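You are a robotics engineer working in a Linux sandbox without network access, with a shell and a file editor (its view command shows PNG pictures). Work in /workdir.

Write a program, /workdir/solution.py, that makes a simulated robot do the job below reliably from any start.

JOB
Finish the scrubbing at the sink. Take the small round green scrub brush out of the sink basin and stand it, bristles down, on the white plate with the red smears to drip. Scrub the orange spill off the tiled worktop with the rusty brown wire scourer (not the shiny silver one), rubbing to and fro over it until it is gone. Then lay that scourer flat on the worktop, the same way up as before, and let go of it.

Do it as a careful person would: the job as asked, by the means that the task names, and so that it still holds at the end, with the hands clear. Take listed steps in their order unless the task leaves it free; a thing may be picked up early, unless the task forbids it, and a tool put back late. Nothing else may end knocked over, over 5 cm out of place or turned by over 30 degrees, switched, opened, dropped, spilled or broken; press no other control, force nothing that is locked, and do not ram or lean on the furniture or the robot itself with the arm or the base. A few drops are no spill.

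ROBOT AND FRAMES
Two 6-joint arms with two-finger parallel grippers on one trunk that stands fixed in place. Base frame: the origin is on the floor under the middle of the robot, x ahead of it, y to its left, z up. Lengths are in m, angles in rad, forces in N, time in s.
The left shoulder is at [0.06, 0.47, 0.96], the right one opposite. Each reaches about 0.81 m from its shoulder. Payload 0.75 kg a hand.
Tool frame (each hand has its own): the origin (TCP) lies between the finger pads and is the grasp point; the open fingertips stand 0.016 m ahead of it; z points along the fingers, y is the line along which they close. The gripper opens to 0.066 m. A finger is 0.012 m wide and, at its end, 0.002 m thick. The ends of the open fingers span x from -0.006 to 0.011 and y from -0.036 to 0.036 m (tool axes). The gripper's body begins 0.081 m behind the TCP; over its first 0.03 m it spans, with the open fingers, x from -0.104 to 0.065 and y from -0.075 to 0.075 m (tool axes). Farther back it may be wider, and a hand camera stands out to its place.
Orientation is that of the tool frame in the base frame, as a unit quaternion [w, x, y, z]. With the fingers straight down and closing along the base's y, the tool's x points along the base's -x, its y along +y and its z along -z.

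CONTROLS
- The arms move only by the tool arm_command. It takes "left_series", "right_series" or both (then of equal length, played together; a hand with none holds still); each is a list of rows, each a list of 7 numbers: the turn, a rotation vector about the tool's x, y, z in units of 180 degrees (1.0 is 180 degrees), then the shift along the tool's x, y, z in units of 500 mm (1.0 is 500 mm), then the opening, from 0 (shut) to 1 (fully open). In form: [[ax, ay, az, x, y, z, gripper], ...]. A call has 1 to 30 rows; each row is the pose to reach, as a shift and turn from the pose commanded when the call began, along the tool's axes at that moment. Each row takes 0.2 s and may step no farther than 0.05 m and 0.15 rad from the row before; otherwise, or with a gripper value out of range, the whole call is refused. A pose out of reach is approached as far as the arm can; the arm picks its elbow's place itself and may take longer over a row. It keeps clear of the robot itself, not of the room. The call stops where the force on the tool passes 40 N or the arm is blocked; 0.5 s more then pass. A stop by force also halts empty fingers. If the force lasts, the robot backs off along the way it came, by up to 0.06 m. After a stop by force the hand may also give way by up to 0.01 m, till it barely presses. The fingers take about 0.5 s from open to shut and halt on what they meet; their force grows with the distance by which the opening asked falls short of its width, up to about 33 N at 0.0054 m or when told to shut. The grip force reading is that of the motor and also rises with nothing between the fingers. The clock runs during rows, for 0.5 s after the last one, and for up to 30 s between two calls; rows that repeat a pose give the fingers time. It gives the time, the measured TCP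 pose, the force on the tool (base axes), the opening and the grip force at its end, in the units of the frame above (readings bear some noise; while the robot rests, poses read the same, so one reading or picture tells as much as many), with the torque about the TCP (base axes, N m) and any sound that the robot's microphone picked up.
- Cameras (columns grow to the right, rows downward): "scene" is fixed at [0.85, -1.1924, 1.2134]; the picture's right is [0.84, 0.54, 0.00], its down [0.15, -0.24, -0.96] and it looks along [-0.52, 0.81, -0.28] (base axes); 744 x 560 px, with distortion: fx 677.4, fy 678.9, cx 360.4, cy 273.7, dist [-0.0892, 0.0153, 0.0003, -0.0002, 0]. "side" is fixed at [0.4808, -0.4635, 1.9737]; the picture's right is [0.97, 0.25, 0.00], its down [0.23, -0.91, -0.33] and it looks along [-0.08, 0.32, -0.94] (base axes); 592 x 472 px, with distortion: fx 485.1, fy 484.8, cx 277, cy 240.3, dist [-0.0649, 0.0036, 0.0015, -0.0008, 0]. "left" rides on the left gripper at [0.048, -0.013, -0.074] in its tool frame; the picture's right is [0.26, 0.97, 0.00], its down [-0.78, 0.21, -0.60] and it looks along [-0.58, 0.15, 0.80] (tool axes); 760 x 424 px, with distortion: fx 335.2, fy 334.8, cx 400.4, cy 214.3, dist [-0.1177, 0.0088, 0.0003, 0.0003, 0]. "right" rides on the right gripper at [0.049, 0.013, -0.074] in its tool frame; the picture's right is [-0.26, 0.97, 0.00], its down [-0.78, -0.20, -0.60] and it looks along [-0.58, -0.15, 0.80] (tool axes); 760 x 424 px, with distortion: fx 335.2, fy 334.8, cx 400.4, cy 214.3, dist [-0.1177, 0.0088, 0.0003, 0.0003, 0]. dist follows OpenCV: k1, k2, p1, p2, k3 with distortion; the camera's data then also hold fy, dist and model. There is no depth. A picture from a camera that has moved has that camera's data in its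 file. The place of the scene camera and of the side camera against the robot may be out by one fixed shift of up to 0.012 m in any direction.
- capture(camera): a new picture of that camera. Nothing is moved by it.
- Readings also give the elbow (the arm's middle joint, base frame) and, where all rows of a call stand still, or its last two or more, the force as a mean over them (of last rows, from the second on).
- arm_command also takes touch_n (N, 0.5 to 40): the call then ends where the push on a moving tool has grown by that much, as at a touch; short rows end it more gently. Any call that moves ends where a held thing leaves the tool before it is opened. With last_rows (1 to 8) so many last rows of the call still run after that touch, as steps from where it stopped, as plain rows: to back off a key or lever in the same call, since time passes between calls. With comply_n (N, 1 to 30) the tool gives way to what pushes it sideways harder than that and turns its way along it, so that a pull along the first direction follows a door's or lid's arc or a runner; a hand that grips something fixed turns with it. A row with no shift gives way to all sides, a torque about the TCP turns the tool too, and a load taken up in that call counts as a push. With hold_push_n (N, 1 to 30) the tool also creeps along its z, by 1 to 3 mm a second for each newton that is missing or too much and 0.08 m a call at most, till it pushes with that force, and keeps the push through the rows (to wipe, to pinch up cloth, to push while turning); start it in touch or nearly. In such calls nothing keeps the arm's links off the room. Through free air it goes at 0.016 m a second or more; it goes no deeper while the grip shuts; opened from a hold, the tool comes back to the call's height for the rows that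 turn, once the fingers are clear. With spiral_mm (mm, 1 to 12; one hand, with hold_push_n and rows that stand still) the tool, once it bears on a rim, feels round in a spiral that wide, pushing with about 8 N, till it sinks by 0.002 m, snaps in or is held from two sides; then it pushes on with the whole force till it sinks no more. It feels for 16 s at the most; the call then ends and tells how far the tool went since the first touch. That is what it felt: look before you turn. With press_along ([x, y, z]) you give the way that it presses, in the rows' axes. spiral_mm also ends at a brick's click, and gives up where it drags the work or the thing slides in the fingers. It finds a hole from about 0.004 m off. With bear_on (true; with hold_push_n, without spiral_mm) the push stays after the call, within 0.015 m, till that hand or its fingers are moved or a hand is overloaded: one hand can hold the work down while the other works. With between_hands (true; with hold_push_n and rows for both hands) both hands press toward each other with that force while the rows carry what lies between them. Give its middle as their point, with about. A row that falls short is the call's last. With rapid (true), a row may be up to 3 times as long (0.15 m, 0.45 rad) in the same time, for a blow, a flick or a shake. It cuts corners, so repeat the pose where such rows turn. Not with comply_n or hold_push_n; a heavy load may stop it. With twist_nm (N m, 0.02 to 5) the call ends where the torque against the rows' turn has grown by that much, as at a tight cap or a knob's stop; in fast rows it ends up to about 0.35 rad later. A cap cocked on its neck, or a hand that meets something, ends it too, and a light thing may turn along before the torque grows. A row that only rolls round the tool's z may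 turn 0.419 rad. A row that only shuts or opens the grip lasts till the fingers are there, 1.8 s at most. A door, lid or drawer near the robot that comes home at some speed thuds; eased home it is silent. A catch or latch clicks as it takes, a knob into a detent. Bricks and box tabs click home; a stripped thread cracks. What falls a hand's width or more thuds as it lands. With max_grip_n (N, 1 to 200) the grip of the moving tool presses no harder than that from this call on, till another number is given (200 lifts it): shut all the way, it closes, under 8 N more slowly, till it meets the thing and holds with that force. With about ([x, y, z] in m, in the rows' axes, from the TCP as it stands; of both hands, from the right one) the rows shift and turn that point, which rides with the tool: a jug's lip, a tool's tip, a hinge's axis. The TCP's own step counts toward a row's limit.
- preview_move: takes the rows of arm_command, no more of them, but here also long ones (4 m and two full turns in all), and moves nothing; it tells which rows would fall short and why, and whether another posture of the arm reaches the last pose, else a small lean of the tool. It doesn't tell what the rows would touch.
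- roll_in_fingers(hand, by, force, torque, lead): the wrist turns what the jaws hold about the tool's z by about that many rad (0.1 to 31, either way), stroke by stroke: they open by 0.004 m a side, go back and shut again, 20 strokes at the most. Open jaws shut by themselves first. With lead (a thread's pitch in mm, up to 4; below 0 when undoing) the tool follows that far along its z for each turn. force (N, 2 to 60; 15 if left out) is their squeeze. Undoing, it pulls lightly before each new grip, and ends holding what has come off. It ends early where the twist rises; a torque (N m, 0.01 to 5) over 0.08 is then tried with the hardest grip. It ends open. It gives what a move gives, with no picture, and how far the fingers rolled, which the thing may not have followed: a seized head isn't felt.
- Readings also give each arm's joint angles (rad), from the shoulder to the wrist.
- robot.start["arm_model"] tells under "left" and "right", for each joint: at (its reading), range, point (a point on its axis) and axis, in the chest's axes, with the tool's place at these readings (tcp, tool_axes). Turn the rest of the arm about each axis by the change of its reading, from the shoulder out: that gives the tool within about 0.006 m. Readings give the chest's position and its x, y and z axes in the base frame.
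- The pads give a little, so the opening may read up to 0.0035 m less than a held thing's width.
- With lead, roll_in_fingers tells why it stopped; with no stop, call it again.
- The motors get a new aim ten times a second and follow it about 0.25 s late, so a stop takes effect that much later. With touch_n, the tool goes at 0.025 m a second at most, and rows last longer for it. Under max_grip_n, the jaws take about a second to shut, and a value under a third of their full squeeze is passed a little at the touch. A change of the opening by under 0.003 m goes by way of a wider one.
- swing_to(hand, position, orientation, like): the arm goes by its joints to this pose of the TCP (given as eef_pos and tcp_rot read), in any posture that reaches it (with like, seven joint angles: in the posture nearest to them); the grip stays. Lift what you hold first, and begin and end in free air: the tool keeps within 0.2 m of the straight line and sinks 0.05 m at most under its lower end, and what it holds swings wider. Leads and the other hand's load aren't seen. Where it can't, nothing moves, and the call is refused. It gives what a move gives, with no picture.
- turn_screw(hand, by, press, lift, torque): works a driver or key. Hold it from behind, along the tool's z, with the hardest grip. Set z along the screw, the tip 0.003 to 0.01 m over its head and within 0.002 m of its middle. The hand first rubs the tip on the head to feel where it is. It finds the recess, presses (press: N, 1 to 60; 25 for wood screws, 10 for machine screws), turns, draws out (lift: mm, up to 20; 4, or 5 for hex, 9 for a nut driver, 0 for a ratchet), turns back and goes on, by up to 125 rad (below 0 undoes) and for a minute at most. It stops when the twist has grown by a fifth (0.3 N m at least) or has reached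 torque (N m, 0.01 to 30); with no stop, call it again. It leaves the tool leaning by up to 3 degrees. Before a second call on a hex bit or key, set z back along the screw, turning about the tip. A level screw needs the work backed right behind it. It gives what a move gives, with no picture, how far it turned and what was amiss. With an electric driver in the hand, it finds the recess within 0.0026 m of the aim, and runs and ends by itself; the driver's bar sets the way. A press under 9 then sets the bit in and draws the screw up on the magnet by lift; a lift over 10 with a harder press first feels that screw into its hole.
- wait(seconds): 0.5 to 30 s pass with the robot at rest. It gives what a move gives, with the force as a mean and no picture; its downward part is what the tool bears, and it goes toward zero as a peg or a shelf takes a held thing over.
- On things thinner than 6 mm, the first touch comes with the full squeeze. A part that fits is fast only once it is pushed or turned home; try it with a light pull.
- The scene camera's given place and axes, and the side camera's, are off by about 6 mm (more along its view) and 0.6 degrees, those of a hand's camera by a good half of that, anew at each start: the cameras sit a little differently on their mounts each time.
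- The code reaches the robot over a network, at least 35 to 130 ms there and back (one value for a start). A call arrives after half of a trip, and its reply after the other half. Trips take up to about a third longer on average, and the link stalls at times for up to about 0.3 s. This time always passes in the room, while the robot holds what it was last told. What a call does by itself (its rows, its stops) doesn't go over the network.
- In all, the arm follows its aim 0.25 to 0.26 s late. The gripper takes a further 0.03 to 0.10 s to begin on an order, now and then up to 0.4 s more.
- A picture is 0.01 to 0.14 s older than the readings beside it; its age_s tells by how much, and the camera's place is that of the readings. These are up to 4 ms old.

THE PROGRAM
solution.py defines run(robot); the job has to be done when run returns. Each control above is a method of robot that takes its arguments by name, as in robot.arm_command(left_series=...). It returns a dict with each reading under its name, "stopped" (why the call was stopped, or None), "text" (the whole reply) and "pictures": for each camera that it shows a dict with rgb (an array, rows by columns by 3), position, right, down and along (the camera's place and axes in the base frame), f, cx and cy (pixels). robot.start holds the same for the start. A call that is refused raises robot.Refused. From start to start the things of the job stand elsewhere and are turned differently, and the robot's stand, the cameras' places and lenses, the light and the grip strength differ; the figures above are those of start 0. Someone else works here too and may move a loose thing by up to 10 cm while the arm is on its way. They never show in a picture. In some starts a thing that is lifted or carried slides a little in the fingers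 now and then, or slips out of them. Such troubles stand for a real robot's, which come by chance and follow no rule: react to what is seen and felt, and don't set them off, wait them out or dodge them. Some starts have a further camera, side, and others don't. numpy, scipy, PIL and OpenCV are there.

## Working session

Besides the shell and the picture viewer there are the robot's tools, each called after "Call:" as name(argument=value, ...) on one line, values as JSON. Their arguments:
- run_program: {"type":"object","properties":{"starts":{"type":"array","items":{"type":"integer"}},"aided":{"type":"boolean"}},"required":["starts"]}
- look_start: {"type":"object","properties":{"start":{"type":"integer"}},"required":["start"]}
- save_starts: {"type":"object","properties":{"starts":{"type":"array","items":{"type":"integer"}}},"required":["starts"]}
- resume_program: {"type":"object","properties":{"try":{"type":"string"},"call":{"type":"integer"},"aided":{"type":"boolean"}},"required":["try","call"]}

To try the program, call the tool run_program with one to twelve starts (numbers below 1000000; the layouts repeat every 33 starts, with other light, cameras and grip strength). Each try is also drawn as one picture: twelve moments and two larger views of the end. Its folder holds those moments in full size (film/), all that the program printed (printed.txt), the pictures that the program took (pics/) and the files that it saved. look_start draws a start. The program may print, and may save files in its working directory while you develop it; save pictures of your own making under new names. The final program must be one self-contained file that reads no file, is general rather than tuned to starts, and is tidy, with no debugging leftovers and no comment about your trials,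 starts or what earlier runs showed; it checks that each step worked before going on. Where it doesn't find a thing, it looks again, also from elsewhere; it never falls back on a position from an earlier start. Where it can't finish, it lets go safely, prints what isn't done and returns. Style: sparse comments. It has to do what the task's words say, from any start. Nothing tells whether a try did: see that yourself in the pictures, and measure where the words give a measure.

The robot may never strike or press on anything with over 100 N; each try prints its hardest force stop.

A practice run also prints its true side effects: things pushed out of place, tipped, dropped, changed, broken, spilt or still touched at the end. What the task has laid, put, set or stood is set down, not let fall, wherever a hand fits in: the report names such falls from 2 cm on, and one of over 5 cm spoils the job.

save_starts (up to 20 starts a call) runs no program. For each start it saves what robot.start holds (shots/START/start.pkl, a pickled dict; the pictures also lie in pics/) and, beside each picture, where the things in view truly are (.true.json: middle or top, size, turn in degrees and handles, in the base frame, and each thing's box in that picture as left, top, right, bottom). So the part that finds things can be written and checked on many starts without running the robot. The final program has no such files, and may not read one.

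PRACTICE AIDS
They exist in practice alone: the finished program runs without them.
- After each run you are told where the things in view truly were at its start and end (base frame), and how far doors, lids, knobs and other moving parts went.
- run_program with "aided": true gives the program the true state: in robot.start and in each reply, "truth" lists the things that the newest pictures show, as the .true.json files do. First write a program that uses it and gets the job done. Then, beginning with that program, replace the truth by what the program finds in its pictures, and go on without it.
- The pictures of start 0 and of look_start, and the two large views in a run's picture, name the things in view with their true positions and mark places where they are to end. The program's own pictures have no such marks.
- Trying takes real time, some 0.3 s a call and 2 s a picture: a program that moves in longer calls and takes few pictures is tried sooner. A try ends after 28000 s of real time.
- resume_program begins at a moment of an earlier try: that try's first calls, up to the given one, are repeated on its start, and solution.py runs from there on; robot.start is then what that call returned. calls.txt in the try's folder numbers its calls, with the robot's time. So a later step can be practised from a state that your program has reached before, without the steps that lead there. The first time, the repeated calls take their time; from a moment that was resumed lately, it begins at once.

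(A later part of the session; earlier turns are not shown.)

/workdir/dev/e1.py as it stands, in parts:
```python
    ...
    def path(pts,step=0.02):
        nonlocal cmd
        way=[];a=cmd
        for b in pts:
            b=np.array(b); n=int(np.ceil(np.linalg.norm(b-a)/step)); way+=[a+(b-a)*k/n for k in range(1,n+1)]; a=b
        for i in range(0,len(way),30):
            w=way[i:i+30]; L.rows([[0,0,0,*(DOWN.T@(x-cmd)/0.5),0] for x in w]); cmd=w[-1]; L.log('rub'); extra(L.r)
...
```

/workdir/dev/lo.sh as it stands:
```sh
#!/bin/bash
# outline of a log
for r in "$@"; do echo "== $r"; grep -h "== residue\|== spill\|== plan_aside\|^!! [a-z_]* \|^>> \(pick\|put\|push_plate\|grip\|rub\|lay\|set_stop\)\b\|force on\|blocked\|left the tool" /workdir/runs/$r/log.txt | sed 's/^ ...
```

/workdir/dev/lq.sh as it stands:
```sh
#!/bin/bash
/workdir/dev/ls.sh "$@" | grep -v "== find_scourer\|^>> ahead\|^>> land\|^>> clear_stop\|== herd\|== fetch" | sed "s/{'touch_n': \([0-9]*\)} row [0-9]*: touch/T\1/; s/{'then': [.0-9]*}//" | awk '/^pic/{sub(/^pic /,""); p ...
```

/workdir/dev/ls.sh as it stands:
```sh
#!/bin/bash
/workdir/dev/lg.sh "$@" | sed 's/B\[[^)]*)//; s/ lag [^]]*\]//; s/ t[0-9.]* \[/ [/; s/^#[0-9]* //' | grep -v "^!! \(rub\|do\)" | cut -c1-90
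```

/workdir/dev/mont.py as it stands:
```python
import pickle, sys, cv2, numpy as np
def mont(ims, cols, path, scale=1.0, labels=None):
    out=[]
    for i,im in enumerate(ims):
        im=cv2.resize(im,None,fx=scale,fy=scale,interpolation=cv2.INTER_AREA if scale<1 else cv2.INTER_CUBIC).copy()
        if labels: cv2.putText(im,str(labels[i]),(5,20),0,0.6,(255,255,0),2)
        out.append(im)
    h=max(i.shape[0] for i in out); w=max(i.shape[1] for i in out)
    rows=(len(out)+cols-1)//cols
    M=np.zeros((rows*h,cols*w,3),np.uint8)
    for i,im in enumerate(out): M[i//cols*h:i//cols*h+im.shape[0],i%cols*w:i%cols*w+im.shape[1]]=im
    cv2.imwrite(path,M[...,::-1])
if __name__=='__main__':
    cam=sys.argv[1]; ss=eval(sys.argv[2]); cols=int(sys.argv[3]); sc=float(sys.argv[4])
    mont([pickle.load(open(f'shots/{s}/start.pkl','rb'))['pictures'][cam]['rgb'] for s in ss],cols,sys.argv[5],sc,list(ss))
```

Call:
run_program(starts=[111,112,113,114,115,116,117,118], aided=true)

```text
start 111: the program ran to its end; ended at 282 s after 191 calls; force stops 0; side effects: none; picture: runs/036_start111/film.png
truly, at the start (base frame, m): palm scrub brush middle [0.561, -0.23, 0.723], turned -17.0 degrees; side plate middle [0.55, 0.12, 0.913], turned -90.0 degrees; worn rusty scourer middle [0.456, 0.373, 0.92], turned -90.0 degrees; dish brush middle [0.685, 0.275, 0.923], turned -86.0 degrees; top drawer middle [0.552, 0.32, 0.767], slid to 0.0 (shut 0.0, open 0.64)
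truly, at the end (base frame, m): palm scrub brush middle [0.564, 0.113, 0.936], turned 119.0 degrees; side plate middle [0.571, 0.116, 0.913], turned -92.0 degrees; worn rusty scourer middle [0.361, 0.163, 0.92]; cereal bowl middle [0.6, 0.5, 0.937], turned -90.0 degrees; rubber sink stopper middle [0.37, 0.75, 0.917], turned -90.0 degrees; top drawer middle [0.552, 0.32, 0.767], slid to 0.0 (shut 0.0, open 0.64)
truly, parts that move: top drawer slides from 0 (shut) to 640 (open) mm: 0 at the start, 0 to 0 on the way, 0 at the end; cream cleanser flip lid turns from 0 (shut) to 150 (open) degrees: -0 at the start, -0 to -0 on the way, -0 at the end; tap spout turns from 0 (shut) to 55 (open) degrees: 0 at the start, 0 to 0 on the way, 0 at the end; temperature knob turns from 0 (shut) to 80 (open) degrees: -0 at the start, -0 to -0 on the way, -0 at the end; tap lever turns from 0 (shut) to 28 (open) degrees: 0 at the start, 0 to 0 on the way, 0 at the end; second drawer slides from 0 (shut) to 640 (open) mm: 0 at the start, 0 to 0 on the way, 0 at the end; spray bottle trigger turns from 0 (shut) to 20 (open) degrees: -0 at the start, -0 to -0 on the way, -0 at the end
real 815 s; failures: []

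start 112: the program ran to its end; ended at 269 s after 193 calls; force stops 0; side effects: none; picture: runs/036_start112/film.png
truly, at the start (base frame, m): palm scrub brush middle [0.509, -0.405, 0.723], turned 89.0 degrees; side plate middle [0.55, -0.08, 0.913], turned -90.0 degrees; worn rusty scourer middle [0.368, 0.042, 0.92], turned 100.0 degrees; tiled worktop top [0.62, 0.57, 0.903], turned -90.0 degrees; rubber sink stopper middle [0.37, 0.55, 0.917], turned -90.0 degrees; cereal bowl middle [0.6, 0.3, 0.937], turned -90.0 degrees; sponge middle [0.4, 0.75, 0.919]; fork middle [0.745, 0.45, 0.914], turned -88.0 degrees; tumbler middle [0.76, 0.26, 0.949], turned -90.0 degrees
truly, at the end (base frame, m): palm scrub brush middle [0.574, -0.061, 0.936], turned 12.0 degrees; side plate middle [0.573, -0.07, 0.913], turned -83.0 degrees; worn rusty scourer middle [0.334, 0.019, 0.92]; tiled worktop top [0.62, 0.57, 0.903], turned -90.0 degrees; rubber sink stopper middle [0.37, 0.55, 0.917], turned -90.0 degrees; sponge middle [0.4, 0.75, 0.919], turned -90.0 degrees; cereal bowl middle [0.6, 0.3, 0.937], turned -90.0 degrees
truly, parts that move: top drawer slides from 0 (shut) to 640 (open) mm: 0 at the start, 0 to 0 on the way, 0 at the end; cream cleanser flip lid turns from 0 (shut) to 150 (open) degrees: -0 at the start, -0 to -0 on the way, -0 at the end; tap spout turns from 0 (shut) to 55 (open) degrees: 0 at the start, 0 to 0 on the way, 0 at the end; left sink cupboard door turns from 0 (shut) to 88 (open) degrees: 0 at the start, 0 to 0 on the way, 0 at the end; temperature knob turns from 0 (shut) to 80 (open) degrees: -0 at the start, -0 to -0 on the way, -0 at the end; spray bottle trigger turns from 0 (shut) to 20 (open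) degrees: -0 at the start, -0 to -0 on the way, -0 at the end
real 812 s; failures: []

start 113: the program ran to its end; ended at 255 s after 171 calls; force stops 0; side effects: none; picture: runs/036_start113/film.png
truly, at the start (base frame, m): palm scrub brush middle [0.694, -0.185, 0.723], turned -113.0 degrees; side plate middle [0.55, 0.12, 0.913], turned -90.0 degrees; worn rusty scourer middle [0.391, 0.235, 0.92], turned 12.0 degrees; tiled worktop top [0.62, 0.77, 0.903], turned -90.0 degrees; dish brush middle [0.685, 0.275, 0.923], turned -86.0 degrees; top drawer middle [0.552, 0.32, 0.767], slid to 0.0 (shut 0.0, open 0.64); dish rack middle [0.68, -0.975, 0.966], turned 0.0 degrees
truly, at the end (base frame, m): palm scrub brush middle [0.577, 0.124, 0.936], turned -38.0 degrees; side plate middle [0.571, 0.122, 0.913], turned -91.0 degrees; worn rusty scourer middle [0.359, 0.184, 0.92]; tiled worktop top [0.62, 0.77, 0.903], turned -90.0 degrees; cereal bowl middle [0.6, 0.5, 0.937], turned -90.0 degrees; rubber sink stopper middle [0.37, 0.75, 0.917], turned -90.0 degrees; top drawer middle [0.552, 0.32, 0.767], slid to 0.0 (shut 0.0, open 0.64)
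truly, parts that move: top drawer slides from 0 (shut) to 640 (open) mm: 0 at the start, 0 to 0 on the way, 0 at the end; cream cleanser flip lid turns from 0 (shut) to 150 (open) degrees: -0 at the start, -0 to -0 on the way, -0 at the end; tap spout turns from 0 (shut) to 55 (open) degrees: 0 at the start, 0 to 0 on the way, 0 at the end; temperature knob turns from 0 (shut) to 80 (open) degrees: -0 at the start, -0 to -0 on the way, -0 at the end; tap lever turns from 0 (shut) to 28 (open) degrees: 0 at the start, 0 to 0 on the way, 0 at the end; soap pump slides from 0 (shut) to 13 (open) mm: -0 at the start, -0 to -0 on the way, -0 at the end; second drawer slides from 0 (shut) to 640 (open) mm: 0 at the start, 0 to 0 on the way, 0 at the end; spray bottle trigger turns from 0 (shut) to 20 (open) degrees: -0 at the start, -0 to -0 on the way, -0 at the end
real 699 s; failures: []

start 114: the program ran to its end; ended at 305 s after 216 calls; force stops 0; side effects: none; picture: runs/036_start114/film.png
truly, at the start (base frame, m): palm scrub brush middle [0.598, -0.141, 0.723], turned 63.0 degrees; side plate middle [0.6, 0.17, 0.913], turned -90.0 degrees; worn rusty scourer middle [0.613, 0.335, 0.92], turned -151.0 degrees; tiled worktop top [0.67, 0.82, 0.903], turned -90.0 degrees; top drawer middle [0.602, 0.37, 0.767], slid to 0.0 (shut 0.0, open 0.64)
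truly, at the end (base frame, m): palm scrub brush middle [0.624, 0.178, 0.936], turned -3.0 degrees; side plate middle [0.621, 0.171, 0.913], turned -91.0 degrees; worn rusty scourer middle [0.388, 0.211, 0.92]; tiled worktop top [0.67, 0.82, 0.903], turned -90.0 degrees; cereal bowl middle [0.65, 0.55, 0.937], turned -90.0 degrees; rubber sink stopper middle [0.42, 0.8, 0.917], turned -90.0 degrees; top drawer middle [0.602, 0.37, 0.767], slid to 0.0 (shut 0.0, open 0.64)
truly, parts that move: top drawer slides from 0 (shut) to 640 (open) mm: 0 at the start, 0 to 0 on the way, 0 at the end; cream cleanser flip lid turns from 0 (shut) to 150 (open) degrees: -0 at the start, -0 to -0 on the way, -0 at the end; tap spout turns from 0 (shut) to 55 (open) degrees: 0 at the start, 0 to 0 on the way, 0 at the end; left sink cupboard door turns from 0 (shut) to 88 (open) degrees: 0 at the start, 0 to 0 on the way, 0 at the end; temperature knob turns from 0 (shut) to 80 (open) degrees: -0 at the start, -0 to -0 on the way, -0 at the end; second drawer slides from 0 (shut) to 640 (open) mm: 0 at the start, 0 to 0 on the way, 0 at the end; spray bottle trigger turns from 0 (shut) to 20 (open) degrees: -0 at the start, -0 to -0 on the way, -0 at the end
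real 888 s; failures: []

start 115: the program ran to its end; ended at 262 s after 180 calls; force stops 0; side effects: none; picture: runs/036_start115/film.png
truly, at the start (base frame, m): palm scrub brush middle [0.553, -0.161, 0.723], turned -147.0 degrees; side plate middle [0.55, 0.17, 0.913], turned -90.0 degrees; worn rusty scourer middle [0.342, 0.336, 0.92], turned -40.0 degrees; tiled worktop top [0.62, 0.82, 0.903], turned -90.0 degrees; dish brush middle [0.685, 0.325, 0.923], turned -86.0 degrees; top drawer middle [0.552, 0.37, 0.767], slid to 0.0 (shut 0.0, open 0.64); cereal bowl middle [0.6, 0.55, 0.937], turned -90.0 degrees
truly, at the end (base frame, m): palm scrub brush middle [0.575, 0.175, 0.936], turned 141.0 degrees; side plate middle [0.57, 0.171, 0.913], turned -91.0 degrees; worn rusty scourer middle [0.339, 0.198, 0.92]; cereal bowl middle [0.6, 0.55, 0.937], turned -90.0 degrees; rubber sink stopper middle [0.37, 0.8, 0.917], turned -90.0 degrees; top drawer middle [0.552, 0.37, 0.767], slid to 0.0 (shut 0.0, open 0.64); dish brush middle [0.685, 0.325, 0.923], turned -86.0 degrees
truly, parts that move: top drawer slides from 0 (shut) to 640 (open) mm: 0 at the start, 0 to 0 on the way, 0 at the end; cream cleanser flip lid turns from 0 (shut) to 150 (open) degrees: -0 at the start, -0 to -0 on the way, -0 at the end; tap spout turns from 0 (shut) to 55 (open) degrees: 0 at the start, 0 to 0 on the way, 0 at the end; temperature knob turns from 0 (shut) to 80 (open) degrees: -0 at the start, -0 to -0 on the way, -0 at the end; tap lever turns from 0 (shut) to 28 (open) degrees: 0 at the start, 0 to 0 on the way, 0 at the end; soap pump slides from 0 (shut) to 13 (open) mm: -0 at the start, -0 to -0 on the way, -0 at the end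; second drawer slides from 0 (shut) to 640 (open) mm: 0 at the start, 0 to 0 on the way, 0 at the end; spray bottle trigger turns from 0 (shut) to 20 (open) degrees: -0 at the start, -0 to -0 on the way, -0 at the end
real 730 s; failures: []

start 116: the program ran to its end; ended at 291 s after 198 calls; force stops 0; side effects: none; picture: runs/036_start116/film.png
truly, at the start (base frame, m): palm scrub brush middle [0.54, -0.185, 0.723], turned 150.0 degrees; side plate middle [0.55, 0.12, 0.913], turned -90.0 degrees; worn rusty scourer middle [0.43, 0.368, 0.92], turned -133.0 degrees; dish brush middle [0.685, 0.275, 0.923], turned -86.0 degrees; cereal bowl middle [0.6, 0.5, 0.937], turned -90.0 degrees; top drawer middle [0.552, 0.32, 0.767], slid to 0.0 (shut 0.0, open 0.64)
truly, at the end (base frame, m): palm scrub brush middle [0.564, 0.12, 0.936], turned 148.0 degrees; side plate middle [0.566, 0.12, 0.913], turned -91.0 degrees; worn rusty scourer middle [0.347, 0.164, 0.921]; cereal bowl middle [0.6, 0.5, 0.937], turned -90.0 degrees; rubber sink stopper middle [0.37, 0.75, 0.917], turned -90.0 degrees; top drawer middle [0.552, 0.32, 0.767], slid to 0.0 (shut 0.0, open 0.64)
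truly, parts that move: top drawer slides from 0 (shut) to 640 (open) mm: 0 at the start, 0 to 0 on the way, 0 at the end; cream cleanser flip lid turns from 0 (shut) to 150 (open) degrees: -0 at the start, -0 to -0 on the way, -0 at the end; tap spout turns from 0 (shut) to 55 (open) degrees: 0 at the start, 0 to 0 on the way, 0 at the end; second drawer slides from 0 (shut) to 640 (open) mm: 0 at the start, 0 to 0 on the way, 0 at the end; spray bottle trigger turns from 0 (shut) to 20 (open) degrees: -0 at the start, -0 to -0 on the way, -0 at the end
real 814 s; failures: []

start 117: the program ran to its end; ended at 133 s after 85 calls; force stops 0; side effects: old scourer tipped; old scourer on the floor; old scourer was dropped, not set down; picture: runs/036_start117/film.png
truly, at the start (base frame, m): palm scrub brush middle [0.592, -0.448, 0.723], turned -100.0 degrees; side plate middle [0.55, -0.08, 0.913], turned -90.0 degrees; worn rusty scourer middle [0.486, 0.126, 0.92], turned -16.0 degrees; tiled worktop top [0.62, 0.57, 0.903], turned -90.0 degrees; cereal bowl middle [0.6, 0.3, 0.937], turned -90.0 degrees; top drawer middle [0.552, 0.12, 0.767], slid to 0.0 (shut 0.0, open 0.64); dish brush middle [0.685, 0.075, 0.923], turned -86.0 degrees
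truly, at the end (base frame, m): palm scrub brush middle [0.575, -0.075, 0.936], turned -138.0 degrees; side plate middle [0.571, -0.076, 0.913], turned -88.0 degrees; worn rusty scourer middle [0.027, -0.347, 0.018]; tiled worktop top [0.62, 0.57, 0.903], turned -90.0 degrees; rubber sink stopper middle [0.37, 0.55, 0.917], turned -90.0 degrees; sponge middle [0.4, 0.75, 0.919], turned -90.0 degrees; cereal bowl middle [0.6, 0.3, 0.937], turned -90.0 degrees
truly, parts that move: top drawer slides from 0 (shut) to 640 (open) mm: 0 at the start, 0 to 0 on the way, 0 at the end; cream cleanser flip lid turns from 0 (shut) to 150 (open) degrees: -0 at the start, -0 to -0 on the way, -0 at the end; tap spout turns from 0 (shut) to 55 (open) degrees: 0 at the start, 0 to 0 on the way, 0 at the end; temperature knob turns from 0 (shut) to 80 (open) degrees: -0 at the start, -0 to -0 on the way, -0 at the end; tap lever turns from 0 (shut) to 28 (open) degrees: 0 at the start, 0 to 0 on the way, 0 at the end; soap pump slides from 0 (shut) to 13 (open) mm: -0 at the start, -0 to -0 on the way, -0 at the end; left sink cupboard door turns from 0 (shut) to 88 (open) degrees: 0 at the start, 0 to 0 on the way, 0 at the end; spray bottle trigger turns from 0 (shut) to 20 (open) degrees: -0 at the start, -0 to -0 on the way, -0 at the end
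Trying again: the scourer is no longer where it was.
Not done: scrubbing the spill away and laying the scourer flat (the rusty scourer was not found).
real 282 s; failures: ['the rusty scourer was not found', 'the scourer is no longer where it was']

start 118: the program ran to its end; ended at 286 s after 203 calls; force stops 0; side effects: none; picture: runs/036_start118/film.png
truly, at the start (base frame, m): palm scrub brush middle [0.539, -0.465, 0.723], turned 135.0 degrees; side plate middle [0.55, -0.08, 0.913], turned -90.0 degrees; worn rusty scourer middle [0.3, 0.12, 0.92], turned -111.0 degrees; tiled worktop top [0.62, 0.57, 0.903], turned -90.0 degrees; top drawer middle [0.552, 0.12, 0.767], slid to 0.0 (shut 0.0, open 0.64); dish brush middle [0.685, 0.075, 0.923], turned -86.0 degrees; cereal bowl middle [0.6, 0.3, 0.937], turned -90.0 degrees
truly, at the end (base frame, m): palm scrub brush middle [0.573, -0.079, 0.936], turned 10.0 degrees; side plate middle [0.57, -0.076, 0.913], turned -86.0 degrees; worn rusty scourer middle [0.321, 0.03, 0.92]; tiled worktop top [0.62, 0.57, 0.903], turned -90.0 degrees; rubber sink stopper middle [0.37, 0.55, 0.917], turned -90.0 degrees; sponge middle [0.4, 0.75, 0.919], turned -90.0 degrees; cereal bowl middle [0.6, 0.3, 0.937], turned -90.0 degrees
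truly, parts that move: top drawer slides from 0 (shut) to 640 (open) mm: 0 at the start, 0 to 0 on the way, 0 at the end; cream cleanser flip lid turns from 0 (shut) to 150 (open) degrees: -0 at the start, -0 to -0 on the way, -0 at the end; tap spout turns from 0 (shut) to 55 (open) degrees: 0 at the start, 0 to 0 on the way, 0 at the end; temperature knob turns from 0 (shut) to 80 (open) degrees: -0 at the start, -0 to -0 on the way, -0 at the end; tap lever turns from 0 (shut) to 28 (open) degrees: 0 at the start, 0 to 0 on the way, 0 at the end; soap pump slides from 0 (shut) to 13 (open) mm: -0 at the start, -0 to -0 on the way, -0 at the end; left sink cupboard door turns from 0 (shut) to 88 (open) degrees: 0 at the start, 0 to 0 on the way, 0 at the end; right sink cupboard door turns from 0 (shut) to 108 (open) degrees: 0 at the start, 0 to 0 on the way, 0 at the end
real 865 s; failures: []
```

```bash
cd /workdir; dev/lq.sh 036_start117 '>> grip' | cut -c1-170 | head -24; dev/lo.sh 036_start11{1,2,3,4,5,6,8} | sed 's/.*True;//'; cd dev; python3 - <<'P'
import glob
from common import *
fs=sorted(glob.glob('/workdir/runs/036_start117/pics/*t.png'))[-8:-4]
ims=[cv2.imread(f)[...,::-1] for f in fs]
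ff=sorted(glob.glob('/workdir/runs/036_start117/film/*.png'))[-4:-2]
ims+=[cv2.resize((255*(cv2.imread(f)[70:240,200:505,::-1]/255)**0.7).astype(np.uint8),(760,424)) for f in ff]
mont(ims,3,'/workdir/dev/m1.jpg',0.62,[os.path.basename(f)[:-4] for f in fs+ff])
P
```

```text
>> grip [.4855 .1277 .9205]
>> fetch [.4855 .1277 .9205]
 == plan_meeting ([.3633 .0012 .9205] -.6967)
 == plan_push (left .8026 [.6948 .7192 .0])
>> herd left [.4855 .1277 .9205] [.3633 .0012 .9205] .8026 [.6948 .7192 .0]
l n17 [.5014 .1449 .987] <y46 t-0 l-1> Fz -9.3 w .0661 .1 | left S[.486 .126 .92] -16.0 0)
l n3 [.5196 .1602 .9666] <y46 t-0 l-0> Fz 3.8 w .0661 .0 
l n3 [.5197 .1612 .9204] <y47 t-0 l0> Fz 1.4 w .0658 .0 
l n1 [.5201 .161 .9201] <y46 t-0 l0> Fz 5.2 w .0658 .1 
l n1 [.5201 .1609 .92] <y46 t-0 l-0> Fz 6.2 w .0655 .1 
l n17 [.3814 .0194 .925] <y46 t-0 l-1> Fz -4.2 w .0661 .1 
l n7 [.3937 .033 .9946] <y46 t-0 l-0> Fz -9.4 w .0661 .2 | left S[.38 .02 .981]
!! fetch the scourer is no longer where it was
!! grip the scourer is no longer where it was
>> seek ([.4855 .1277 .9205])
l n16 [.407 .1615 1.1114] <y-39 t-0 l-0> Fz -9.2 w .0661 .1 | left S[.027 -.347 .018]
l n2 [.3577 .1481 1.116] <y-44 t0 l-0> Fz 12.4 w .0661 .0 | left S[.027 -.347 .018]
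l n11 [.3088 .4697 1.0825] <y-0 t1 l-1> Fz 8.3 w .0661 .2 
r n13 [.3138 -.1122 1.1243] <y51 t-5 l-0> Fz -16.1 w .0661 .1 | right S[.027 -.347 .018]
r n13 [.3081 -.4698 1.0839] <y0 t1 l1> Fz 8.1 w .0661 .1 
l n8 [.4226 .2851 1.1223] <y-24 t-5 l-1> Fz -12.6 w .0661 .0 | left S[.027 -.347 .018]
l n5 [.5094 .1791 1.0831] <y-31 t17 l-1> Fz -10.4 w .0661 .1 | left S[.027 -.347 .018]
!! seek the rusty scourer was not found
== 036_start111
 pick; put; pick; put; R3472h1 [.000 .001]; push_plate[.563 .124]; R3563h0 [.001 .002]; push_plate[.571 .124]; R3553h0 [.001 .002]; grip; set_stop; rub0.034; A [.284 .178]; R8h0 [.061 -.024]; rub0.029; A [.39 .103]; R0h0 ; lay; R0h0 ; 
== 036_start112
 pick; put; R3378h5 [-.000 .000]; push_plate[.571 -.067]; R3508h0 [.000 .003]; grip; set_stop; rub0.034; A [.293 -.087]; R132h55 [-.001 -.056]; A [.444 -.132]; R77h77 [.030 -.077]; rub0.029; A [.294 -.088]; R0h0 ; lay; R0h0 ; 
== 036_start113
 pick; put; pick; put; R3291h7 [-.000 -.000]; push_plate[.569 .122]; R3392h0 [-.000 .001]; grip; set_stop; rub0.034; A [.291 .183]; R0h0 ; lay; R0h0 ; 
== 036_start114
 pick; put; pick; put; R3369h10 [-.001 -.000]; push_plate[.620 .175]; R3394h0 [-.001 -.000]; grip; set_stop; rub0.034; A [.340 .220]; R82h0 [-.036 -.053]; rub0.029; A [.460 .158]; R72h0 [-.031 -.065]; rub0.024; A [.473 .138]; R55h0 [-.032 -.063]; rub0.024; A [.413 .168]; R0h0 ; lay; R0h0 ; 
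== 036_start115
 pick; put; pick; put; R3373h9 [-.001 .000]; push_plate[.569 .172]; R3470h0 [-.000 .003]; grip; set_stop; rub0.034; A [.301 .242]; R0h0 ; lay; R0h0 ; 
== 036_start116
 pick; put; pick; put; R3462h2 [.000 .000]; push_plate[.562 .115]; R3430h0 [-.000 -.002]; push_plate[.564 .116]; R3494h0 [.001 .001]; push_plate[.566 .116]; R3479h0 [.001 .000]; grip; set_stop; rub0.034; A [.293 .170]; R0h0 ; lay; R0h0 ; 
== 036_start118
 pick; put; R3306h2 [-.000 -.000]; push_plate[.571 -.078]; R3315h0 [-.000 .002]; grip; set_stop; rub0.034; A [.454 -.160]; R497h483 [.029 -.045]; A [.290 -.089]; R24h0 [.068 -.025]; rub0.029; A [.394 -.087]; R17h0 [.068 -.025]; rub0.024; A [.394 -.087]; R0h0 ; lay; R0h0 ; 
```

View /workdir/dev/m1.jpg

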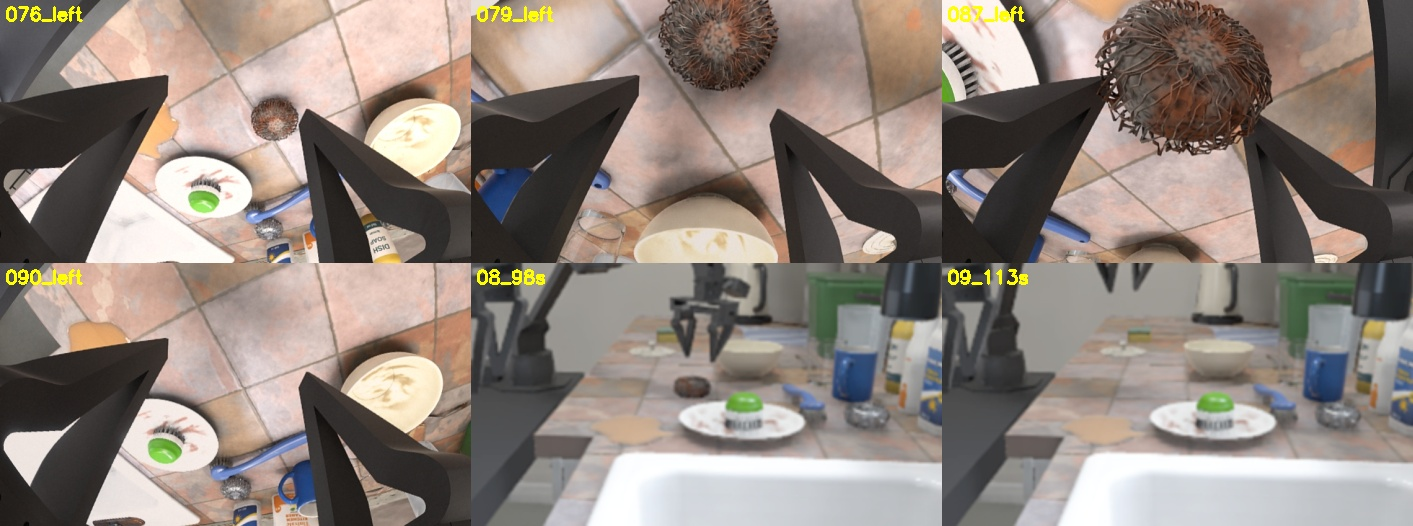

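```bash
cd /workdir; wc -l src/*.py; cat src/70_scrubjob.py
```

```text
  107 src/00_head.py
   82 src/10_view.py
   52 src/15_blobs.py
  297 src/20_arm.py
   60 src/30_brush.py
   73 src/31_white.py
   68 src/32_scourer.py
   54 src/33_spill.py
  134 src/40_plan.py
  111 src/50_kitchen.py
  134 src/60_brushjob.py
  274 src/70_scrubjob.py
   17 src/90_run.py
 1463 total
class ScrubJob:
    """The scourer is wider than the open jaws, so they slide on and off it sideways while the other hand stops it."""

    def __init__(self, kitchen):
        self.kitchen = kitchen
        self.arm, self.helper = kitchen.worker, kitchen.helper
        self.lag, self.seat = 0.005, 0.0
        self.meeting = self.mismatch = None
        self.plate_goal = kitchen.spill.first_plate
        # The height at which each TCP reads when its fingertips touch the worktop.
        self.levels = {self.arm: WORKTOP_Z + FINGERTIP, self.helper: WORKTOP_Z + FINGERTIP}

    def seek(self, expected):
        kitchen = self.kitchen
        around = kitchen.sink.corner + np.array([[0.04, 0.33], [-0.02, 0.15], [0.1, 0.5], [0.25, 0.35]])
        for place in [*expected, *around]:
            view = kitchen.look_at(kitchen.nearer(place), at_height(place, SCOURER_Z), 0.3)
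            scourer = find_scourer(view, place, 0.22)
            if scourer is not None and apart(scourer, kitchen.plate) > PLATE_RADIUS:
                return scourer
        raise Failed('the rusty scourer was not found')

    def watch(self, arm, guess, reach):
        view = arm.look()
        view.position -= UP * (self.levels[arm] - FINGERTIP - WORKTOP_Z)
        scourer = find_scourer(view, guess, reach)
        if scourer is None:
            raise Failed('the scourer is no longer where it was')
        return scourer

    def land(self, arm, spot, axes):
        arm.settle(at_height(spot, WORKTOP_Z + 0.06), axes, 0.005)
        arm.shift(at_height(spot, self.levels[arm] + 0.01) - arm.position, step=0.015)
        if self.kitchen.sink.margin(spot) > 0.02:
            if not arm.touch_down(WORKTOP_Z + FINGERTIP):
                raise Failed('the fingers did not get down to the worktop')
            self.levels[arm] = arm.position[2]

    def skim(self, arm, places, yaws, height, step=0.03):
        """Along the worktop, with the fingertips that far above it."""
        spots = [at_height(place, self.levels[arm] - self.lag + height) for place in places]
        return arm.through([(spot, arm.upright(spot, yaw)) for spot, yaw in zip(spots, np.broadcast_to(yaws, len(spots)))], step)

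    def back_off(self, arm, way):
        arm.through([(arm.aim + way + rise * UP, arm.aim_axes) for rise in (0.003, 0.07)], 0.015)

    def push_plate(self, goal):
        kitchen = self.kitchen
        arm, yaw, back = plan_push([self.arm], kitchen.plate, goal, PLATE_RADIUS, [], blind=True)
        behind = (PLATE_RADIUS + 0.002) * back - attitude(yaw) @ TIP
        spot = at_height(kitchen.plate + behind[:2], WORKTOP_Z + 0.07) + 0.025 * back
        arm.travel(spot, arm.upright(spot, yaw), kitchen.room, ROAM_Z)
        self.land(arm, spot, arm.upright(spot, yaw))
        self.skim(arm, np.array([kitchen.plate, goal]) + behind[:2], yaw, 0.004, 0.006)
        self.back_off(arm, 0.025 * back)

    def review(self, scourer):
        """Look at the spill with the worker out of the way."""
        kitchen = self.kitchen
        kitchen.park(self.arm)
        view = kitchen.overlook()
        if scourer is not None:
            view.hidden |= view.behind([scourer], [SCOURER_RADIUS + 0.015])
        kitchen.spill.review(view, kitchen.plate)

    def bare_spill(self, scourer):
        """Where the spill runs under the plate, ease that off it, no farther than needed from its first place."""
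        kitchen, spill = self.kitchen, self.kitchen.spill
        places = spill.first_plate + np.arange(0, 0.14, 0.002)[:, None] * unit(spill.first_plate - spill.middle)
        for _ in range(10):
            if spill.gap(kitchen.plate) > PLATE_GAP / 2:
                return
            self.plate_goal = next((place for place in places if spill.gap(place) > PLATE_GAP), places[-1])
            self.push_plate(self.plate_goal)
            self.review(scourer)
        raise Failed('the plate could not be moved off the spill')

    def herd(self, arm, scourer, place, yaw, back):
        """Set the open fingers down behind the scourer and push it to the place."""
        kitchen = self.kitchen
        kitchen.make_way(arm)
        above = at_height(scourer + 0.025 * back, WORKTOP_Z + 0.08)
        arm.travel(above, arm.upright(above, yaw), kitchen.room, CARRY_Z)
        seen = self.watch(arm, scourer, 0.04)
        if apart(seen, scourer) > 0.03:
            raise Failed('the scourer has been moved')
        spot = seen + 0.045 * back
        self.land(arm, spot, arm.upright(spot, yaw))
        goal = place if apart(scourer, place) > 0.025 else seen - 0.005 * back
        course = skirt(np.linspace(seen, goal, 6)[:, :2], kitchen.plate, PLATE_RADIUS + 0.055)
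        self.skim(arm, course + 0.025 * back[:2], yaw, GRIP_LEVEL, 0.015)

    def fetch(self, scourer):
        """Bring it, before the worker's open fingers, to where both hands reach it. Returns the worker's yaw."""
        kitchen, arm = self.kitchen, self.arm
        for _ in range(4):
            place, yaw = plan_meeting(arm, self.helper, kitchen.sink, kitchen.plate, scourer)
            in_line = unit(scourer - place) @ level(yaw) > 0.75
            within_reach = arm.reaches(scourer + 0.04 * level(yaw) + 0.04 * UP, attitude(yaw))
            if apart(scourer, place) < 0.025 or (in_line and within_reach):
                self.herd(arm, scourer, place, yaw, level(yaw))
                return yaw
            pusher, yaw, back = plan_push((arm, self.helper), scourer, place, 0.035, [kitchen.plate])
            self.herd(pusher, scourer, place, yaw, back)
            self.back_off(pusher, 0.02 * back)
            scourer = self.watch(pusher, place, 0.06)
        raise Failed('the scourer would not be pushed within reach')

    def ahead(self, yaw):
        """How far the scourer's middle lies before the worker's pads."""
        pads = self.arm.position + self.arm.axes @ PAD
        offset = (pads - self.watch(self.arm, pads, 0.06)) @ turn(UP * yaw)
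        if abs(offset[1]) > 0.015:
            raise Failed('the scourer has got away sideways')
        return offset[0]

    def lower_tips(self, place, height):
        """Bring the helper's fingertips down on the place from above."""
        helper, axes = self.helper, self.helper.aim_axes
        position = at_height(place, WORKTOP_Z + height) - axes @ TIP
        helper.move(position + 0.025 * UP, then=0.33)
        helper.settle(position + 0.02 * UP, axes, 0.005)
        for _ in range(3):
            if helper.position[2] > position[2] + 0.002:
                helper.shift((position - helper.position) * UP, step=0.01)

    def set_stop(self, yaw):
        """Hold the helper's fingertips just beyond the scourer, aimed by its own camera."""
        helper, axes, back = self.helper, attitude(yaw, STOP_TILT), level(yaw)
        guess = at_height(self.arm.position + self.arm.axes @ PAD - self.ahead(yaw) * back, SCOURER_Z)
        helper.travel(guess - (STOP_GAP + 0.03) * back + 0.035 * UP - axes @ TIP, axes, self.kitchen.room, ROAM_Z)
        scourer = sight_scourer(helper.look(), guess)
        if scourer is None:
            raise Failed('the helping hand does not see the scourer')
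        self.meeting, self.mismatch = (self.arm.position, yaw), scourer - guess
        self.lower_tips(scourer - STOP_GAP * back, 0.016)

    def hover(self):
        """Bring the worker's fingertips to the height at which they grip."""
        for _ in range(6):
            rise = self.levels[self.arm] + GRIP_LEVEL - self.arm.position[2]
            if abs(rise) < 0.0017:
                return
            self.arm.shift(0.8 * rise * UP)

    def slide(self, yaw):
        """Drive the open fingers along the stopped scourer, past its middle, since it springs back."""
        arm, helper, start = self.arm, self.helper, self.arm.aim
        for depth in (0.0045, 0.009, 0.014):
            while (ahead := self.ahead(yaw)) > -depth:
                if apart(arm.aim, start) > 0.1:
                    raise Failed('the scourer was not stopped')
                if ahead > 0.017:
                    self.hover()
                arm.shift(-np.clip(0.8 * ahead + 0.002, 0.004, 0.018) * level(yaw), step=0.005)
            self.meeting = arm.position, yaw
            self.mismatch = helper.position + helper.axes @ TIP + (DENTED_RADIUS + ahead) * level(yaw) - arm.position
            arm.shift(0.03 * level(yaw), step=0.01)
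            self.seat = self.ahead(yaw)
            if self.seat < 0.006:
                return
        raise Failed('the scourer did not stay between the fingers')

    def grip(self, scourer):
        yaw = self.fetch(scourer)
        self.hover()
        self.set_stop(yaw)
        try:
            self.slide(yaw)
        finally:
            self.helper.shift(0.04 * UP - 0.05 * level(yaw), step=0.015, then=OPEN)
        self.hover()
        self.arm.jaws(SHUT, max_grip_n=SCOURER_SQUEEZE)
        self.check_hold()

    def check_hold(self):
        if self.arm.width < 0.012:
            raise Failed('the scourer is not in the fingers')

    def take_to(self, place, yaw):
        kitchen, arm = self.kitchen, self.arm
        first_yaw = arm.bearing(arm.aim) + arm.swivel(arm.aim, arm.aim_axes)
        count = int(apart(arm.aim, place) / 0.027) + 2
        course = skirt(np.linspace(arm.aim[:2], place[:2], count), kitchen.plate, PLATE_RADIUS + 0.025)
        course = skirt(course, kitchen.sink.corner + FRONT_STEP, EDGE_MARGIN)
        self.skim(arm, course[1:], np.linspace(first_yaw, yaw, count)[1:], 0.004)

    def rub(self, gap):
        kitchen, arm, spill = self.kitchen, self.arm, self.kitchen.spill
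        plates = [kitchen.plate, self.plate_goal]
        for lane in plan_lanes(arm, spill.cells, kitchen.sink, plates, gap, 0.01 + self.seat):
            yaw = arm.bearing(lane[0])
            if apart(arm.aim, arm.shoulder) > apart(lane[0], arm.shoulder) - 0.005:
                self.take_to(lane[0] - 0.01 * heading(yaw), yaw)
            self.take_to(lane[0], yaw)
            self.check_hold()
            strokes = np.concatenate([lane[1:], lane[::-1]] * 2)
            self.skim(arm, strokes, arm.bearing(strokes.T), 0.0015)
            self.check_hold()
            self.lag += np.clip(arm.position[2] - self.levels[arm] - 0.003, -0.001, 0.004)

    def inspect(self, view):
        """How much of the spill the helper still sees, with the worker now on this side of it and now on that."""
        kitchen, spill = self.kitchen, self.kitchen.spill
        unseen = spill.dirty
        for _ in range(2):
            if unseen.any():
                aside = plan_aside(self.arm, view, spill.points[unseen], kitchen.sink, kitchen.plate)
                self.take_to(aside, self.arm.bearing(aside))
                self.check_hold()
                unseen = unseen & ~spill.review(kitchen.look_out()[0], kitchen.plate)
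        return (spill.dirty & ~unseen).sum()

    def scrub(self):
        """Rub what is left, each time nearer the plate, unless this grip does little."""
        spill, (view, _) = self.kitchen.spill, self.kitchen.look_out()
        for gap in (0.034, 0.029, 0.024, 0.024):
            if (before := spill.dirty.sum()) == 0:
                return
            self.rub(gap)
            if not 0 < self.inspect(view) < max(0.7 * before, 0.1 * spill.ever_dirty.sum()):
                return

    def lay(self):
        """Where it was gripped, the helper holds it down while the opened fingers draw off it."""
        arm, helper = self.arm, self.helper
        place, yaw = self.meeting
        self.take_to(place, yaw)
        arm.wedged = True
        arm.jaws(OPEN)
        aside, axes, low = attitude(yaw, -ASIDE_TILT), attitude(yaw, STOP_TILT), arm.aim
        for height in (0.026, 0.022, 0.018):
            arm.move(low, aside)
            top = at_height(arm.position + self.mismatch + (0.006 - self.seat) * level(yaw), WORKTOP_Z + 0.07)
            helper.travel(top - 0.05 * level(yaw) - axes @ TIP, axes, self.kitchen.room, ROAM_Z)
            helper.jaws(0.33)
            self.lower_tips(top, height)
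            arm.shift(-0.08 * aside[:, 2], step=0.012)
            arm.shift(-0.03 * aside[:, 2])
            helper.shift(0.05 * UP - 0.02 * level(yaw), step=0.012)
            helper.shift(0.03 * UP - 0.06 * level(yaw), then=OPEN)
            arm.wedged = find_scourer(arm.look(), arm.position, 0.025, arm.position[2]) is not None
            if not arm.wedged:
                return
        arm.move(low)
        raise Failed('the scourer sticks in the fingers')

    def let_go(self):
        """Returns where the fingers left the worktop."""
        arm = self.arm
        if arm.width > 0.004:
            self.lay()
            return self.meeting[0]
        arm.shift(0.06 * UP, step=0.015)
        arm.jaws(OPEN)
        return arm.position

    def do(self):
        self.review(None)
        self.bare_spill(None)
        scourer = self.seek([])
        for _ in range(5):
            self.meeting = None
            try:
                self.grip(scourer)
                self.scrub()
            except Failed as trouble:
                print(f'Trying again: {trouble}.')
            scourer = self.seek([scourer if self.meeting is None else self.let_go()])
            self.review(scourer)
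            if self.kitchen.spill.gone:
                return
            self.bare_spill(scourer)
        raise Failed('some of the spill is left')
```

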